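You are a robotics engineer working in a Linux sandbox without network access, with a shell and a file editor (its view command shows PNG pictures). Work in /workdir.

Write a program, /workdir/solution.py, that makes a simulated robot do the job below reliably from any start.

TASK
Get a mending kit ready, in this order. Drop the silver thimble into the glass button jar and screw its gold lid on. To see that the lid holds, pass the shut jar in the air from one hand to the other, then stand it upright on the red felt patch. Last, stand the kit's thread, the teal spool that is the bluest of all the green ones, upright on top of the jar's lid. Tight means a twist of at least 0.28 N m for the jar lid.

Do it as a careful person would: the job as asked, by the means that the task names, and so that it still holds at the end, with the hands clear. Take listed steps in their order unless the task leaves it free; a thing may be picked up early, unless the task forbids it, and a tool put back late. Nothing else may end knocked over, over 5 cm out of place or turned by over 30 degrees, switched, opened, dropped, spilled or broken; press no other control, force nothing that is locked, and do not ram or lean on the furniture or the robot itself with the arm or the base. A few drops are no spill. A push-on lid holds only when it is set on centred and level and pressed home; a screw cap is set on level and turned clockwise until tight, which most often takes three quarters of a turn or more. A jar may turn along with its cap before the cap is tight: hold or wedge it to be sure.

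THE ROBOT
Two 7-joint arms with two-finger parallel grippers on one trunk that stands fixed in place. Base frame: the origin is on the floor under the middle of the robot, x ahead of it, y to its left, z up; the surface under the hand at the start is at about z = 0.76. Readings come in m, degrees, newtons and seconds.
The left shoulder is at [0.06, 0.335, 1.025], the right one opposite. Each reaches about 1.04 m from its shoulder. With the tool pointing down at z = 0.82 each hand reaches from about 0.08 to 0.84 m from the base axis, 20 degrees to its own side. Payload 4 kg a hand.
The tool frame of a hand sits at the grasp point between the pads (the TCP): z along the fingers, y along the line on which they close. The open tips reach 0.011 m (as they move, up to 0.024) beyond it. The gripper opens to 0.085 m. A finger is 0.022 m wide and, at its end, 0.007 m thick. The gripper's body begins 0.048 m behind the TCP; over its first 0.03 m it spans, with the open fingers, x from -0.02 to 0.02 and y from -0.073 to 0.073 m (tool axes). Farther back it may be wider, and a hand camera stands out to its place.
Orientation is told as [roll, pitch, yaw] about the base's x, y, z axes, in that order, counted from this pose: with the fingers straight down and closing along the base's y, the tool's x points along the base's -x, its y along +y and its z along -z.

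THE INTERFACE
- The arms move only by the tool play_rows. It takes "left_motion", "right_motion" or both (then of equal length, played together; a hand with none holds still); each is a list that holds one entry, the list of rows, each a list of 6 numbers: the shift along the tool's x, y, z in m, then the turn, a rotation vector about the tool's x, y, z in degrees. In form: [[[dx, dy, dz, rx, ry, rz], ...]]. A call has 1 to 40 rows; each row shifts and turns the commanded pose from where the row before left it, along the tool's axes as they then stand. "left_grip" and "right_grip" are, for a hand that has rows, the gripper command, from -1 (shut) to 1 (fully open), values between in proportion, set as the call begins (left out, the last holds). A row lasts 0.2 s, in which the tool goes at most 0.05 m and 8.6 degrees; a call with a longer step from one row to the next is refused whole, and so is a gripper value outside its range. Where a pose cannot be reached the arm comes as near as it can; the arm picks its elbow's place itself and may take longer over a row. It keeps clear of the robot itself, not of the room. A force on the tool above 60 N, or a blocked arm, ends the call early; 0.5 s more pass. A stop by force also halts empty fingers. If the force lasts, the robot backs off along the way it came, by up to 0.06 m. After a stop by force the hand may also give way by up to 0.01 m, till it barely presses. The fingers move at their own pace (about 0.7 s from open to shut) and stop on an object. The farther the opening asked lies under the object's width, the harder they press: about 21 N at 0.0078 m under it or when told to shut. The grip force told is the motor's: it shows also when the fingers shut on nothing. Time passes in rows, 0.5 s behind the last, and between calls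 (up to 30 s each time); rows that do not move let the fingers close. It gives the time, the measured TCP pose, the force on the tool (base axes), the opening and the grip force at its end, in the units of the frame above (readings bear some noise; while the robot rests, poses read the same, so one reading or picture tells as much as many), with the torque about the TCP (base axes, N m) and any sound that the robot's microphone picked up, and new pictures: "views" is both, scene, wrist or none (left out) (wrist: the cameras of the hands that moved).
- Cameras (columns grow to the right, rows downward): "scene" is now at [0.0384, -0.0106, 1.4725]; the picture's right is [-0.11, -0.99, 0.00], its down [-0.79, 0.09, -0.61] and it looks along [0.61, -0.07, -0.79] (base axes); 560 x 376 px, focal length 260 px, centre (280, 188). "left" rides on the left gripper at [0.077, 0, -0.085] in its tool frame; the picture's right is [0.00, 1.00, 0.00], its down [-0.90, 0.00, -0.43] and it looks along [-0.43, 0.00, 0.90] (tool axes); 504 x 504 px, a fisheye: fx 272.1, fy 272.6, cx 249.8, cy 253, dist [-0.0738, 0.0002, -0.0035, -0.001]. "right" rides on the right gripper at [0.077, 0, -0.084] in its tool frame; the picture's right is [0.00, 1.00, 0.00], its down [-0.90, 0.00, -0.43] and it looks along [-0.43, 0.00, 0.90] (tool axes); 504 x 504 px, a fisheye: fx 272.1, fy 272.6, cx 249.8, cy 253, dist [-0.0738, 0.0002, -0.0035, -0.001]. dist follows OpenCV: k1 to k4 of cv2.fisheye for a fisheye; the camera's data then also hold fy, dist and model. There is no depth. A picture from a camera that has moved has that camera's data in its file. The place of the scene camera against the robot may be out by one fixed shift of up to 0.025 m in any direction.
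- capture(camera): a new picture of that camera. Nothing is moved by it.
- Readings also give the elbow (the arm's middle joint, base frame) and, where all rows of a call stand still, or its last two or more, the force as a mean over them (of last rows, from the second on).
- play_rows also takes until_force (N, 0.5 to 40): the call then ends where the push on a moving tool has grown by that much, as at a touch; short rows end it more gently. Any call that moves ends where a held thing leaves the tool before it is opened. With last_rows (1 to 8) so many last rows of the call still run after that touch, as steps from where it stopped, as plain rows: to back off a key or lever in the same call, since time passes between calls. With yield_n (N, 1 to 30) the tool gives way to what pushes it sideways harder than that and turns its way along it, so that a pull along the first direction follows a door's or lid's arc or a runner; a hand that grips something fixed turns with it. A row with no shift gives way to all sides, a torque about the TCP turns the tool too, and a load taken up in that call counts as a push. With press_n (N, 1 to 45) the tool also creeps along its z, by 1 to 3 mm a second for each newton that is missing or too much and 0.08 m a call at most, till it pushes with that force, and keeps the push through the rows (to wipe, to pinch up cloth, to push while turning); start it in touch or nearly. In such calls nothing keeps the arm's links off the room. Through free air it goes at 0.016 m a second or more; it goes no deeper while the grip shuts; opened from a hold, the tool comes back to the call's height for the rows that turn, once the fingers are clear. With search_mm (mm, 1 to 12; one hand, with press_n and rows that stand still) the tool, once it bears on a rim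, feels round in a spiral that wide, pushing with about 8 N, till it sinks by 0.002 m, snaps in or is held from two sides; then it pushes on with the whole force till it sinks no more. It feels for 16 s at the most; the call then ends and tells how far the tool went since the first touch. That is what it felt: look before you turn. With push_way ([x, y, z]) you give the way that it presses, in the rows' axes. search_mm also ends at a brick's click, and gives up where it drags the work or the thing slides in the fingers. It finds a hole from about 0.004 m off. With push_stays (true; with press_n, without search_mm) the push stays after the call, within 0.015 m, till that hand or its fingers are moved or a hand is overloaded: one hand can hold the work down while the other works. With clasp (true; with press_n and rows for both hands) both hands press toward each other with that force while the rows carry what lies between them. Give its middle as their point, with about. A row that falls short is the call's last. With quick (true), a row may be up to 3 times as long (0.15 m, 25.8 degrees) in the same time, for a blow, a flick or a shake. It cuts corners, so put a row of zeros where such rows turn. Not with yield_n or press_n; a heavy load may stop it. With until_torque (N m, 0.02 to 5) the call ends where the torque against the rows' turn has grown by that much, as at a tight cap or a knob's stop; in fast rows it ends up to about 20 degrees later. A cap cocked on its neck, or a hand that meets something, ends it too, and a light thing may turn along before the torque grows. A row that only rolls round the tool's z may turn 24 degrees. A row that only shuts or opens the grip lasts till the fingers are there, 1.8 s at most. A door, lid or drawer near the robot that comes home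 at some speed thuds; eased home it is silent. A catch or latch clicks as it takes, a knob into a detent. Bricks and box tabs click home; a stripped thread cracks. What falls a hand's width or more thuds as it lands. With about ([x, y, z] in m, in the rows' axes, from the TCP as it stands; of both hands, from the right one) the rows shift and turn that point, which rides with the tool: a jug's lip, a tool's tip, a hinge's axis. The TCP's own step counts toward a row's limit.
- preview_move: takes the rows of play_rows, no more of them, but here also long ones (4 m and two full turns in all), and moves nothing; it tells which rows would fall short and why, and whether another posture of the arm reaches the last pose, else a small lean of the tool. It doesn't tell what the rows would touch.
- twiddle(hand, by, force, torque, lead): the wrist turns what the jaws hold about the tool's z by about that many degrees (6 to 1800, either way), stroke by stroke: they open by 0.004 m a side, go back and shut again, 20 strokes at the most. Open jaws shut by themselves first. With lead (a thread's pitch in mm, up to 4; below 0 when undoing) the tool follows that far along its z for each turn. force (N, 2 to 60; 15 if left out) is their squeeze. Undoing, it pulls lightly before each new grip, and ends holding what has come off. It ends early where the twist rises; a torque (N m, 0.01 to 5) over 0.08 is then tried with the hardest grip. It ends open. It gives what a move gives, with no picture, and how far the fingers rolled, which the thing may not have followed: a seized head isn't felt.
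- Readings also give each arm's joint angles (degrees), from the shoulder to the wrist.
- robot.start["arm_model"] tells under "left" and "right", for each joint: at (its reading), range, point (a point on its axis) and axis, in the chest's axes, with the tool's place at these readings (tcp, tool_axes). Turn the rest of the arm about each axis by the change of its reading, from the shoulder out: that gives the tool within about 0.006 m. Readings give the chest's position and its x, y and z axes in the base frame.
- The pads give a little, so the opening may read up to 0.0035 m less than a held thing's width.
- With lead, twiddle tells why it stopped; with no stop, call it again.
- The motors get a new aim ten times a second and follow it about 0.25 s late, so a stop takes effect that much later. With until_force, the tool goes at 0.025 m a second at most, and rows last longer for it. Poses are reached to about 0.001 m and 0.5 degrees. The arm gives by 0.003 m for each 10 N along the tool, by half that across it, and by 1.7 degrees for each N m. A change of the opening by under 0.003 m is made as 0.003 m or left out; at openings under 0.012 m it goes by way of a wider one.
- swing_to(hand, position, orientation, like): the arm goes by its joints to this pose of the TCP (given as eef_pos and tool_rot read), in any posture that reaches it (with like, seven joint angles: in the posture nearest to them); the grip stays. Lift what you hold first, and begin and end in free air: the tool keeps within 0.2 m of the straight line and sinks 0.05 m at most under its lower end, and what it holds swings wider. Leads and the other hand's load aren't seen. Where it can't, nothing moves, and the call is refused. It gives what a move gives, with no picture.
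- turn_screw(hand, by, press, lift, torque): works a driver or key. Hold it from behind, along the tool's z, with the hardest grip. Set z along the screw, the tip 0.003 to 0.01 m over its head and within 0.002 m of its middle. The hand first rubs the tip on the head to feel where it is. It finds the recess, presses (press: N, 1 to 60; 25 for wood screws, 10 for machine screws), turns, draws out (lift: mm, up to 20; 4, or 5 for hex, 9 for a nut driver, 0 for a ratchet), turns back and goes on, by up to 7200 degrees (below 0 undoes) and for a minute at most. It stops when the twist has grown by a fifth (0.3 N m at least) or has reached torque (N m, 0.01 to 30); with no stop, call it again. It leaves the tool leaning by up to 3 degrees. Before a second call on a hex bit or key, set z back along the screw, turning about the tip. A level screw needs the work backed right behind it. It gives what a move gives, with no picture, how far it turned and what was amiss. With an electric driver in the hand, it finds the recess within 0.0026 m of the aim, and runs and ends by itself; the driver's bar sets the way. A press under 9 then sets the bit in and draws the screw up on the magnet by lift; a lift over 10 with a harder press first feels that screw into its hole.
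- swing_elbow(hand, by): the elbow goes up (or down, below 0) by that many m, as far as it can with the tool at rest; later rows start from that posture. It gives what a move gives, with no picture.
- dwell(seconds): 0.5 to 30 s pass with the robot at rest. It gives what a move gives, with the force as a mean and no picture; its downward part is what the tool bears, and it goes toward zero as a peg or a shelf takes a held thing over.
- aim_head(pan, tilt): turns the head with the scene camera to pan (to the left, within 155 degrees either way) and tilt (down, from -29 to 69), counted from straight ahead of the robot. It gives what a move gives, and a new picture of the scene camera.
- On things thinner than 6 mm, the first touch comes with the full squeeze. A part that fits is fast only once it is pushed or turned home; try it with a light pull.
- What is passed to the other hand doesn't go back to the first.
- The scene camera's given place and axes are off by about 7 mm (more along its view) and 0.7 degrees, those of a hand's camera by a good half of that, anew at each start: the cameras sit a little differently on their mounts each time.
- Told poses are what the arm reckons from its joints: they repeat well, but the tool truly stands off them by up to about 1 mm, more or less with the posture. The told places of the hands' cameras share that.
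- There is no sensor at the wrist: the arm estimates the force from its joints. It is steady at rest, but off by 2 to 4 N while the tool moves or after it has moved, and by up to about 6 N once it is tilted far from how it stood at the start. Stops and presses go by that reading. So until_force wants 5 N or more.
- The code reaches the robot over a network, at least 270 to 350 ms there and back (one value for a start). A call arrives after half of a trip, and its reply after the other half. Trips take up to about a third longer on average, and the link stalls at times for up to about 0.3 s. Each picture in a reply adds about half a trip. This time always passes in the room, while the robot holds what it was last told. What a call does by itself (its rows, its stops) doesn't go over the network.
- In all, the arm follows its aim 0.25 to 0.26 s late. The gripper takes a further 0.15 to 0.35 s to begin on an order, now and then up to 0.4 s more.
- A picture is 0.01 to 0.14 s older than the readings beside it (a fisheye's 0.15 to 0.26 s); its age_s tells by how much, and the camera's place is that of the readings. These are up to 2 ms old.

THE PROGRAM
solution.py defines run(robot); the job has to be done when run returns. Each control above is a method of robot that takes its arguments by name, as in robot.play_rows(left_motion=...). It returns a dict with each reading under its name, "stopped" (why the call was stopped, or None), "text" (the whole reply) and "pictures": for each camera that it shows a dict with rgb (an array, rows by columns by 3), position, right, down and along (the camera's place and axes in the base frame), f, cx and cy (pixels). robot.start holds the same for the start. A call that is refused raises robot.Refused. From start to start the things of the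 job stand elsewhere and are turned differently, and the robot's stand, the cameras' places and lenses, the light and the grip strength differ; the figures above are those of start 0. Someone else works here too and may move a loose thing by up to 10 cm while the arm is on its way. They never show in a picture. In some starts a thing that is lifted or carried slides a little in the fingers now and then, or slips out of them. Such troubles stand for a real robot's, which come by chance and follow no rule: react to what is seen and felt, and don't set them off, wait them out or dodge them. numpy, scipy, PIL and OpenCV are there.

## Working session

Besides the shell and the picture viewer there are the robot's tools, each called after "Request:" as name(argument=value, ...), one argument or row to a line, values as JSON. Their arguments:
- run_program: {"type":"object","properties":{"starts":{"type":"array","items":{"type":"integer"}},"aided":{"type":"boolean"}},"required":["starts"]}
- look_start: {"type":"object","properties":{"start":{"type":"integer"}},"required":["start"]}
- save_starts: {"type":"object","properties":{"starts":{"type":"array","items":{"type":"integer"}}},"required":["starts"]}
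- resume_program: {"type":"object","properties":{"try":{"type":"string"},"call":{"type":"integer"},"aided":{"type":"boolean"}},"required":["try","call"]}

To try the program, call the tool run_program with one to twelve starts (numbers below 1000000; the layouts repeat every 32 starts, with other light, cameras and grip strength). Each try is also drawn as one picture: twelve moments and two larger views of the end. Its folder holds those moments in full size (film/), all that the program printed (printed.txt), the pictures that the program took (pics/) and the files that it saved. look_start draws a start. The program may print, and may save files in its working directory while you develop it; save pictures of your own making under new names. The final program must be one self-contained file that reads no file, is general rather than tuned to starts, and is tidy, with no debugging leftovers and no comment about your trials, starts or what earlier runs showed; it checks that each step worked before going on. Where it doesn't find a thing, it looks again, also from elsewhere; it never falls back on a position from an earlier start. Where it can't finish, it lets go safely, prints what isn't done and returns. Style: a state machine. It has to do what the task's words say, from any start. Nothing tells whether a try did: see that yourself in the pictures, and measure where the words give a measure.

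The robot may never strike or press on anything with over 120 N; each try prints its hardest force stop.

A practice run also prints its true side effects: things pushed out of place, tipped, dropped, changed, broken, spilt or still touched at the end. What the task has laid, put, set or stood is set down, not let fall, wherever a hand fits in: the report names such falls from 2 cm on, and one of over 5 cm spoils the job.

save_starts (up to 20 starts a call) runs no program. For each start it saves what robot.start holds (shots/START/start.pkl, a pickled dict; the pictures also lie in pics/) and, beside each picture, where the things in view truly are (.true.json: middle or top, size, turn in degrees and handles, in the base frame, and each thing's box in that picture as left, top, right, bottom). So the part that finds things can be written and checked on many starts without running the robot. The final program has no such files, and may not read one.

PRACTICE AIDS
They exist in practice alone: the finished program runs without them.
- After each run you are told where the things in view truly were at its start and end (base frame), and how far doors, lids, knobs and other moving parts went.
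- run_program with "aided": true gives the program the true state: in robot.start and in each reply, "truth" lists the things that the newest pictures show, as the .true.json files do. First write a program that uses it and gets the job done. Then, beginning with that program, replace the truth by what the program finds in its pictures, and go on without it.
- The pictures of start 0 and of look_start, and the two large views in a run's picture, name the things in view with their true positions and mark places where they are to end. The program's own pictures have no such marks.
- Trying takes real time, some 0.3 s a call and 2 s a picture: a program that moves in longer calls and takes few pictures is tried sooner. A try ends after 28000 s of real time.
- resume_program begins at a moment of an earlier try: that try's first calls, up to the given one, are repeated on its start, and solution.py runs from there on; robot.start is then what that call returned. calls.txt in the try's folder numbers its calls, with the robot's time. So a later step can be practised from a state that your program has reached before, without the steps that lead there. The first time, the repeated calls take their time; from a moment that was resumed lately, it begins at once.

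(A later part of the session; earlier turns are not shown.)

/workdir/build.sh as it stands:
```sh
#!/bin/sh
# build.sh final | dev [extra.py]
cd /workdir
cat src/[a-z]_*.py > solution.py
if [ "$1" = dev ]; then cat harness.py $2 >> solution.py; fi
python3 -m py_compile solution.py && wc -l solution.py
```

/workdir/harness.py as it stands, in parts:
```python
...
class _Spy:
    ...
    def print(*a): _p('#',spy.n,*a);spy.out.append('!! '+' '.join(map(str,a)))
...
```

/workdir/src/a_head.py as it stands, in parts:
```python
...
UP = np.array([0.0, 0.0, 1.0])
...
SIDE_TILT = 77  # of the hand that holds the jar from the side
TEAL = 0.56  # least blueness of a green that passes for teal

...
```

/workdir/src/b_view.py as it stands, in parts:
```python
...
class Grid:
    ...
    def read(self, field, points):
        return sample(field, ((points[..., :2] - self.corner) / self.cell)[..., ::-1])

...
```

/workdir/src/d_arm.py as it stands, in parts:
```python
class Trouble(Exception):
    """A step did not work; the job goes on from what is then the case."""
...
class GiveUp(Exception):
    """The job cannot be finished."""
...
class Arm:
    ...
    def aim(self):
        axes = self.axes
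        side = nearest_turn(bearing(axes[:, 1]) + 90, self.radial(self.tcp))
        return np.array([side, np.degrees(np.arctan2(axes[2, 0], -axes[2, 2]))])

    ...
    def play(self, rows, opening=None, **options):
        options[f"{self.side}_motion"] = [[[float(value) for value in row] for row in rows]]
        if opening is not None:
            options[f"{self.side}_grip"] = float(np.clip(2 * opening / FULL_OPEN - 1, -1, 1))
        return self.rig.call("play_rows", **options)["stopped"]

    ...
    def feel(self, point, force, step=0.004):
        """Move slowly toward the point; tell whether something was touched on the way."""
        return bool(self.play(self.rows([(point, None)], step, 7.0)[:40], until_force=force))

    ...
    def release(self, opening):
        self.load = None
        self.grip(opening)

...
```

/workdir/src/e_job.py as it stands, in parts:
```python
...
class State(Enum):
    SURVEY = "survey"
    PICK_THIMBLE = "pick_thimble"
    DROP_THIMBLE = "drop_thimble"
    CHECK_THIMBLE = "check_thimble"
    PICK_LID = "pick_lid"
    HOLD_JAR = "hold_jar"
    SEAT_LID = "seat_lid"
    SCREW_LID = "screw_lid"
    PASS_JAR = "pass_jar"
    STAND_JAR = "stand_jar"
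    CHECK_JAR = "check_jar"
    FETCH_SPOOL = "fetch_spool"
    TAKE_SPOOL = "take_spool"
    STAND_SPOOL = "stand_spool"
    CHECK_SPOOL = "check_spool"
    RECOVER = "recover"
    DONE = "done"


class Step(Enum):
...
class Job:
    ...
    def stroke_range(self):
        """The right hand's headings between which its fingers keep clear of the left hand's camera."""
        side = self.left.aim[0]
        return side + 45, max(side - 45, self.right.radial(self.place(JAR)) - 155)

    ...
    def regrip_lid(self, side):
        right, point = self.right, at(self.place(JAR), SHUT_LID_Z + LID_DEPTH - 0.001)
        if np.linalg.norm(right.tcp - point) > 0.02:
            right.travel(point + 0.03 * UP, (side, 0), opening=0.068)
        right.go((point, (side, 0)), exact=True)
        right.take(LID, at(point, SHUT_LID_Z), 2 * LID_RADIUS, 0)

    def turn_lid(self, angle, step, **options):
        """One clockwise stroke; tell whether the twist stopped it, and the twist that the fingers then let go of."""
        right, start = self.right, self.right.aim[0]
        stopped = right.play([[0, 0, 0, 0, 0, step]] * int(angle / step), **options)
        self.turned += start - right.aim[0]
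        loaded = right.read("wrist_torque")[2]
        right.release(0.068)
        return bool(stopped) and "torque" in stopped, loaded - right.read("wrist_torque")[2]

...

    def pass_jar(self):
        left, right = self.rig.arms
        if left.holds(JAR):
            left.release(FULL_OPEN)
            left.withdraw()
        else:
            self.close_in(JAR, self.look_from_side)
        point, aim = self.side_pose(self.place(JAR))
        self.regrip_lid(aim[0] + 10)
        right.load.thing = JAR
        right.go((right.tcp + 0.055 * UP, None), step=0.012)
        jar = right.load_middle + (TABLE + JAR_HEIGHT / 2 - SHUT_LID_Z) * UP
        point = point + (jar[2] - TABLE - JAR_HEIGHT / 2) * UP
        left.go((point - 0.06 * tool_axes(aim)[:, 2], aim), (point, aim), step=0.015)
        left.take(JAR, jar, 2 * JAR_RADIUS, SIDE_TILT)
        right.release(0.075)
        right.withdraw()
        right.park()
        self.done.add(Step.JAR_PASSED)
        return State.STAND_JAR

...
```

```bash
cd /workdir && for s in 14 20 19; do echo == $s; awk '/^== screw_lid/,/^== pass_jar/' runs/013_start$s/out.txt | cut -c1-330 | tail -22; done; ls runs/013_start14; cat runs/013_start14/printed.txt
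```

```text
== 14
71 r play_ t146.9 [0.409, -0.0569, 0.8686] q[42, 30, 5, 102, -3, 48, -82] F[-0.5, -1.1, 0.4] Tz0.05 w0.0684 0.0  
72 r play_ t148.8 [0.4093, -0.0567, 0.8689] q[42, 30, 5, 102, -3, 48, -82] F[0.2, 0.1, 1.4] Tz0.02 w0.0543 34.1 {'right_grip': -1.0} 
73 r play_ t152.2 [0.4091, -0.0566, 0.8681] q[54, 31, 23, 103, -15, 49, -136] F[-0.5, -1.8, 4.6] Tz0.09 w0.0543 33.5 {'press_n': 4, 'until_torque': 0.28} 
      ~jar lid [0.409, -0.056, 0.855] y55.0 t0
74 r play_ t154.1 [0.4091, -0.0566, 0.8681] q[54, 31, 23, 103, -15, 49, -136] F[0.4, -1.2, 0.4] Tz0.03 w0.0681 0.0 {'right_grip': 0.6000000000000001} 
   turn_lid (False, 0.06) turned 195
75 r play_ t156.8 [0.4099, -0.0574, 0.8675] q[41, 30, 6, 103, -4, 48, -80] F[-0.1, -0.5, -0.6] Tz0.04 w0.0681 0.1  
76 r play_ t157.8 [0.4089, -0.0557, 0.8688] q[42, 30, 6, 102, -4, 48, -82] F[2.3, -0.1, -0.5] Tz0.08 w0.0681 0.0  
77 r play_ t159.9 [0.4089, -0.056, 0.8692] q[42, 30, 6, 102, -4, 48, -81] F[2.6, -0.7, 0.4] Tz0.07 w0.0536 33.8 {'right_grip': -1.0} 
78 r play_ t163.4 [0.4091, -0.0559, 0.8685] q[54, 31, 23, 103, -16, 50, -134] F[1.3, -3.5, 3.0] Tz0.37 w0.0536 33.8 {'press_n': 4, 'until_torque': 0.28} 
      ~jar lid [0.409, -0.056, 0.854] y-9.0 t0
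79 r play_ t165.2 [0.4092, -0.0559, 0.8685] q[54, 31, 24, 102, -16, 50, -135] F[1.6, -1.5, 0.3] Tz-0.05 w0.0684 0.1 {'right_grip': 0.6000000000000001} 
   turn_lid (False, 0.42) turned 259
80 r play_ t166.6 [0.4089, -0.0567, 0.8666] q[51, 31, 20, 103, -13, 48, -122] F[2.0, 0.2, 0.3] Tz-0.04 w0.0684 0.0  
81 r play_ t167.7 [0.4096, -0.0566, 0.8695] q[51, 30, 20, 103, -13, 49, -122] F[0.8, -1.3, 0.0] Tz-0.1 w0.0684 0.1  
82 r play_ t169.8 [0.4093, -0.057, 0.8695] q[51, 30, 20, 103, -13, 49, -122] F[1.2, -0.7, -3.0] Tz-0.01 w0.0541 33.5 {'right_grip': -1.0} 
83 r play_ t174.4 [0.4085, -0.0568, 0.8694] q[54, 31, 23, 103, -15, 50, -133] F[3.3, 1.2, 0.0] Tz0.04 w0.0541 33.6 {'until_torque': 0.7} ['stopped in row 10 (right hand): the torque grew by the amount asked; the commanded pose is now the measured one']
      ~button jar [0.408, -0.056, 0.809] y-15.0 t0
      ~jar lid [0.408, -0.056, 0.854] y-22.0 t0
84 r play_ t175.8 [0.4085, -0.0568, 0.8694] q[54, 31, 23, 103, -15, 50, -133] F[3.1, 0.9, 0.1] Tz0.0 w0.0681 0.1 {'right_grip': 0.6000000000000001} 
   turn_lid (True, 0.04) turned 273
== pass_jar
== 20
      ~jar lid [0.631, -0.05, 0.856] y-131.0 t0
57 r play_ t126.7 [0.6302, -0.0496, 0.8671] q[32, 53, 15, 56, -13, 72, -98] F[-0.7, 0.1, 2.0] Tz-0.09 w0.0684 0.0 {'right_grip': 0.6000000000000001} 
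   turn_lid (False, 0.03) turned 90
58 r play_ t130.1 [0.6303, -0.0496, 0.8686] q[24, 53, -4, 55, 4, 72, -17] F[-1.0, 0.1, 2.1] Tz-0.06 w0.0684 0.0  
59 r play_ t132.2 [0.6303, -0.0496, 0.8685] q[24, 53, -4, 55, 4, 72, -17] F[-0.5, 0.1, 1.9] Tz-0.12 w0.0544 22.5 {'right_grip': -1.0} 
60 r play_ t138.7 [0.6305, -0.0489, 0.8675] q[32, 53, 16, 56, -13, 72, -98] F[-1.3, 0.7, 4.5] Tz-0.07 w0.0544 22.7 {'press_n': 4, 'until_torque': 0.28} 
      ~jar lid [0.631, -0.05, 0.855] y139.0 t0
61 r play_ t140.3 [0.63, -0.0497, 0.8667] q[32, 53, 16, 56, -13, 72, -98] F[-1.1, -0.3, 1.9] Tz0.01 w0.0684 0.0 {'right_grip': 0.6000000000000001} 
   turn_lid (False, -0.08) turned 180
62 r play_ t143.7 [0.63, -0.0497, 0.8686] q[25, 53, -4, 55, 3, 72, -17] F[-1.1, -0.9, 0.9] Tz0.03 w0.0684 0.0  
63 r play_ t145.7 [0.63, -0.0496, 0.8694] q[25, 53, -4, 55, 3, 72, -17] F[-1.1, -0.6, 1.2] Tz0.06 w0.0536 22.2 {'right_grip': -1.0} 
64 r play_ t150.1 [0.6304, -0.0489, 0.8688] q[32, 53, 14, 55, -12, 72, -89] F[-0.8, 1.2, 1.6] Tz-0.39 w0.0536 22.4 {'press_n': 4, 'until_torque': 0.28} ['stopped in row 17 (right hand): the torque grew by the amount asked; the commanded pose is now the measured one']
      ~jar lid [0.631, -0.05, 0.854] y59.0 t0
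65 r play_ t151.4 [0.6303, -0.049, 0.8687] q[32, 53, 14, 55, -12, 72, -89] F[-1.1, -0.3, 1.3] Tz-0.05 w0.0684 0.0 {'right_grip': 0.6000000000000001} 
   turn_lid (True, -0.34) turned 260
66 r play_ t152.7 [0.6302, -0.0499, 0.8697] q[31, 53, 12, 55, -10, 72, -80] F[-1.0, -0.2, 1.7] Tz-0.12 w0.0684 0.1  
67 r play_ t154.6 [0.6305, -0.0498, 0.8699] q[31, 53, 12, 55, -10, 72, -80] F[-1.4, -0.5, 4.4] Tz-0.14 w0.054 22.4 {'right_grip': -1.0} 
68 r play_ t157.4 [0.6303, -0.0496, 0.8698] q[31, 53, 13, 56, -11, 72, -86] F[-0.2, -0.5, 2.3] Tz-0.14 w0.054 22.9 {'until_torque': 0.7} ['stopped in row 6 (right hand): the torque grew by the amount asked; the commanded pose is now the measured one']
      ~jar lid [0.631, -0.05, 0.854] y54.0 t0
69 r play_ t159.1 [0.6303, -0.0495, 0.8698] q[31, 53, 13, 56, -11, 72, -85] F[-0.2, -0.6, 1.5] Tz-0.08 w0.0684 0.2 {'right_grip': 0.6000000000000001} 
   turn_lid (True, -0.06000000000000001) turned 267
== pass_jar
== 19
      ~jar lid [0.453, -0.05, 0.855] y41.0 t0
78 r play_ t164.9 [0.4522, -0.0499, 0.8686] q[44, 34, 13, 95, -10, 52, -97] F[1.3, 0.3, 2.8] Tz0.0 w0.068 0.0 {'right_grip': 0.6000000000000001} 
   turn_lid (True, -0.04) turned 223
79 r play_ t166.0 [0.4522, -0.0499, 0.8687] q[44, 34, 13, 95, -10, 52, -97] F[1.3, 0.3, 2.8] Tz0.0 w0.068 0.1  
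80 r play_ t168.1 [0.4523, -0.0499, 0.8689] q[44, 34, 13, 95, -10, 52, -97] F[1.3, 0.2, 2.8] Tz-0.01 w0.0541 36.7 {'right_grip': -1.0} 
81 r play_ t170.9 [0.4521, -0.0499, 0.8687] q[46, 34, 17, 95, -12, 52, -109] F[1.3, 1.7, 1.8] Tz0.2 w0.0541 36.7 {'until_torque': 0.7} 
      ~jar lid [0.453, -0.05, 0.854] y26.0 t0
82 r play_ t172.4 [0.4521, -0.0499, 0.8687] q[46, 34, 17, 95, -12, 52, -110] F[1.1, 1.6, 1.9] Tz0.15 w0.068 0.1 {'right_grip': 0.6000000000000001} 
   turn_lid (False, 0.05000000000000002) turned 238
83 r play_ t174.6 [0.4525, -0.0494, 0.8692] q[39, 34, 5, 94, -4, 52, -71] F[1.6, 0.7, 2.0] Tz-0.07 w0.068 0.0  
84 r play_ t176.6 [0.4528, -0.0497, 0.8692] q[39, 34, 5, 94, -4, 52, -71] F[1.4, 0.7, 2.5] Tz-0.09 w0.0544 35.9 {'right_grip': -1.0} 
85 r play_ t178.8 [0.4525, -0.0498, 0.869] q[42, 34, 10, 95, -7, 52, -87] F[1.4, 0.7, 1.8] Tz-0.37 w0.0544 36.5 {'press_n': 4, 'until_torque': 0.28} ['stopped in row 5 (right hand): the torque grew by the amount asked; the commanded pose is now the measured one']
      ~jar lid [0.453, -0.05, 0.854] y7.0 t0
86 r play_ t180.4 [0.4524, -0.0498, 0.869] q[42, 34, 10, 95, -7, 52, -87] F[1.4, 0.4, 1.7] Tz-0.06 w0.068 0.0 {'right_grip': 0.6000000000000001} 
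   turn_lid (True, -0.31) turned 257
87 r play_ t181.4 [0.4525, -0.0498, 0.869] q[42, 34, 10, 95, -7, 52, -87] F[1.3, 0.3, 1.7] Tz-0.07 w0.068 0.1  
88 r play_ t183.6 [0.4524, -0.0498, 0.8692] q[42, 34, 10, 95, -7, 52, -87] F[1.5, 0.3, 1.8] Tz-0.07 w0.0544 36.9 {'right_grip': -1.0} 
89 r play_ t187.7 [0.4518, -0.05, 0.8692] q[44, 34, 14, 95, -10, 52, -98] F[1.3, 0.1, 2.0] Tz0.57 w0.0544 37.4 {'until_torque': 0.7} 
      ~jar lid [0.452, -0.049, 0.854] y-7.0 t0
90 r play_ t189.1 [0.4524, -0.0493, 0.8693] q[45, 34, 14, 95, -10, 52, -100] F[1.3, 1.1, 1.8] Tz-0.05 w0.068 0.0 {'right_grip': 0.6000000000000001} 
   turn_lid (False, 0.62) turned 271
== pass_jar
calls.txt
film
film.png
log.json
out.txt
pics
printed.txt
solution.py
# 141 The mending kit is ready.
```

```bash
cd /workdir && awk '/^== pick_lid/,/^== hold_jar/' runs/013_start13/out.txt | cut -c1-260 | head -60
```

```text
== pick_lid
24 l play_ t50.6 [0.4913, 0.4184, 1.0309] q[-27, 21, -22, 85, 8, 76, -7] F[-0.1, -0.9, -0.7] Tz0.06 w0.0851 0.0 {'left_grip': 1.0} 
25 r play_ t53.0 [0.5218, -0.2027, 0.9196] q[17, 30, 3, 91, -2, 60, -43] F[0.2, -1.6, -0.4] Tz0.14 w0.0851 0.1 {'right_grip': 1.0} 
26 r play_ t54.2 [0.5211, -0.203, 0.8635] q[17, 34, 3, 95, -2, 51, -43] F[-0.8, -0.5, -0.3] Tz0.2 w0.0851 0.1  
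27 LOOK right
   spot lid [ 0.5205 -0.2007  0.7675] ax0 s1.00 err[ 0.5 -0.7  0.5]
28 r play_ t55.8 [0.5202, -0.2008, 0.8641] q[17, 34, 2, 96, -2, 50, -42] F[-1.3, -0.4, 0.7] Tz0.18 w0.0851 0.0  
29 r play_ t57.4 [0.5205, -0.2007, 0.8248] q[17, 38, 2, 98, -2, 44, -42] F[-1.3, 0.0, 0.2] Tz0.13 w0.0851 0.1 {'right_grip': 1.0} 
30 LOOK right
   still_in [-0.2  0.3] 1.00
31 r play_ t60.4 [0.5209, -0.2013, 0.7834] q[17, 42, 3, 100, -2, 38, -42] F[-0.3, -0.7, -0.2] Tz0.26 w0.0851 0.1 {'until_force': 12} 
   reach_in [-29.   0.] room 0.022
32 r play_ t62.9 [0.5209, -0.2013, 0.7836] q[17, 42, 3, 100, -2, 38, -42] F[-0.3, -0.7, -0.1] Tz0.27 w0.0541 44.1 {'right_grip': -1.0} 
33 r play_ t64.7 [0.5216, -0.2005, 0.8649] q[18, 34, 3, 96, -2, 50, -43] F[0.3, -1.5, -0.9] Tz-0.09 w0.0541 43.4  
      ~jar lid [0.52, -0.2, 0.849] y-90.0 t0
34 r play_ t66.9 [0.5037, -0.2806, 0.9246] q[9, 26, 4, 97, -2, 57, -34] F[-0.5, 0.0, 0.0] Tz-0.03 w0.0326 1.9  ['stopped in row 8 (right hand): the held thing left the tool; the commanded pose is now the measured one']
      ~jar lid [0.51, -0.249, 0.767] y-104.0 t0
!! pick_lid: the lid slipped out of the fingers
== recover
35 r dwell t69.7 [0.5037, -0.2807, 0.9246] q[9, 26, 4, 97, -2, 57, -34] F[0.4, -0.6, 0.3] Tz-0.03 w0.0 35.5 {'seconds': 2} 
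36 r play_ t71.1 [0.5037, -0.2807, 0.9246] q[9, 26, 4, 97, -2, 57, -34] F[0.4, -0.6, 0.2] Tz-0.02 w0.016 0.1 {'right_grip': -0.6235294117647059} 
37 r play_ t72.9 [0.5035, -0.2818, 1.0099] q[9, 20, 5, 88, -2, 71, -34] F[-0.6, -1.3, 0.0] Tz-0.04 w0.016 0.0  
38 r play_ t74.7 [0.4903, -0.4197, 1.0296] q[-8, 19, 5, 86, -2, 75, 3] F[-0.6, -1.0, -0.7] Tz-0.02 w0.0851 0.1 {'right_grip': 1.0} 
39 l play_ t76.4 [0.4912, 0.4196, 1.0309] q[-27, 21, -22, 85, 8, 76, -7] F[-0.3, 0.2, -1.2] Tz-0.03 w0.0851 0.1 {'left_grip': 1.0} 
== pick_lid
40 r aim_h t77.7 [0.4901, -0.4193, 1.0297] q[-8, 19, 5, 87, -2, 75, 2] F[-0.9, -0.4, 0.0] Tz-0.03 w0.0851 0.1 {'pan': 0, 'tilt': 50} 
41 r play_ t80.1 [0.4996, -0.1997, 1.0202] q[13, 22, -5, 84, 2, 75, -6] F[-0.8, -0.1, -0.1] Tz0.01 w0.0851 0.1  
42 LOOK right
43 r play_ t83.2 [0.4905, -0.4206, 1.0294] q[-8, 19, 5, 87, -2, 74, 3] F[0.1, -0.4, 0.1] Tz0.08 w0.0851 0.0 {'right_grip': 1.0} 
   agree True lid [ 0.5113 -0.2504  0.7675] ax0 s1.00 err[ 1.3 -1.4  0.5] of [([0.52, -0.27], 1.0), ([0.51, -0.25], 1.0)]
44 r play_ t85.4 [0.5108, -0.2495, 0.9193] q[14, 27, 6, 95, -3, 58, -41] F[0.8, 0.2, 0.0] Tz0.2 w0.0851 0.1 {'right_grip': 1.0} 
45 r play_ t86.6 [0.511, -0.2508, 0.8638] q[14, 32, 6, 100, -4, 48, -41] F[-1.1, 0.6, 0.6] Tz0.07 w0.0851 0.2  
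46 LOOK right
   spot lid [ 0.5109 -0.2496  0.7675] ax0 s1.00 err[ 0.9 -0.6  0.5]
47 r play_ t88.2 [0.511, -0.2497, 0.8647] q[14, 32, 6, 100, -4, 48, -41] F[-1.0, 0.8, 0.1] Tz0.01 w0.0851 0.0  
48 r play_ t89.8 [0.511, -0.2501, 0.8238] q[13, 36, 5, 102, -4, 42, -40] F[0.1, -0.9, 0.2] Tz0.01 w0.0851 0.1 {'right_grip': 1.0} 
49 LOOK right
   still_in [ 0.3 -0. ] 1.00
50 r play_ t92.7 [0.5107, -0.2497, 0.7838] q[13, 40, 5, 104, -5, 36, -40] F[-0.4, -1.0, 0.2] Tz-0.17 w0.0851 0.0 {'until_force': 12} 
   reach_in [-34.   0.] room 0.030
51 r play_ t95.2 [0.5108, -0.2498, 0.7838] q[13, 40, 5, 104, -5, 36, -40] F[-0.5, -0.8, 0.1] Tz-0.16 w0.0541 44.4 {'right_grip': -1.0} 
52 r play_ t97.2 [0.5111, -0.2493, 0.8644] q[14, 32, 6, 100, -4, 49, -41] F[0.0, -0.4, -0.8] Tz-0.14 w0.0541 43.5  
      ~jar lid [0.51, -0.249, 0.848] y-104.0 t0
53 r play_ t99.2 [0.4999, -0.2999, 0.9248] q[8, 25, 6, 98, -3, 57, -31] F[-0.7, 0.6, 0.8] Tz-0.14 w0.0541 43.1  
      ~jar lid [0.499, -0.3, 0.909] y-100.0 t0
== hold_jar
```

```bash
cd /workdir && python3 - <<'E'
import re
p='src/e_job.py';s=open(p).read()
old=s[s.index('    def turn_lid(self'):s.index('    def pass_jar(self)')]
new='''    def turn_lid(self, start, angle, step, **options):
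        """One stroke, clockwise for a positive angle. Tell whether the twist stopped it, and the twist let go of."""
        right = self.right
        self.regrip_lid(start)
        stopped = right.play([[0, 0, 0, 0, 0, np.sign(angle) * step]] * int(abs(angle) / step), **options)
        self.turned += start - right.aim[0]
        loaded = right.read("wrist_torque")[2]
        right.release(0.068)
        return "torque" in (stopped or ""), loaded - right.read("wrist_torque")[2]

    def screw_lid(self):
        high, low = self.stroke_range()
        for _ in range(24):
            stopped, twist = self.turn_lid(high, high - low, 5, press_n=4, until_torque=TIGHT)
            if stopped or twist > 0.9 * TIGHT:
                start = min(high, max(self.right.aim[0], low + 20))
                stopped, twist = self.turn_lid(start, 15, 1.5, until_torque=2.5 * TIGHT)
                if stopped:
                    twist = self.turn_lid(start, 6, 1.5)[1]
                if twist > 1.15 * TIGHT:
                    if self.turned < 180:
                        print("screw_lid: the lid binds too early")
                        return State.UNSCREW_LID
                    print(f"The lid is tight at {twist:.2f} N m after {self.turned:.0f} degrees.")
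                    self.done.add(Step.LID_TIGHT)
                    return State.PASS_JAR
            if self.turned > 720:
                break
        raise GiveUp("the lid does not get tight")

    def unscrew_lid(self):
        high, low = self.stroke_range()
        for _ in range(int((self.turned + 20) / (high - low - 5)) + 1):
            self.turn_lid(low, low - high, 5)
        self.regrip_lid(high)
        if self.right.feel(self.right.tcp + 0.03 * UP, 8):
            raise Trouble("the lid does not come off")
        self.done.discard(Step.LID_ON)
        return State.SEAT_LID

'''
s=s.replace(old,new)
s=s.replace('''    SCREW_LID = "screw_lid"
''','''    SCREW_LID = "screw_lid"
    UNSCREW_LID = "unscrew_lid"
''')
open(p,'w').write(s)
p='src/a_head.py';s=open(p).read()
s=s.replace('''TEAL = 0.56''','''TIGHT = 0.28  # N m
TEAL = 0.56''')
open(p,'w').write(s)
E
./build.sh dev
```

```text
1372 solution.py
```

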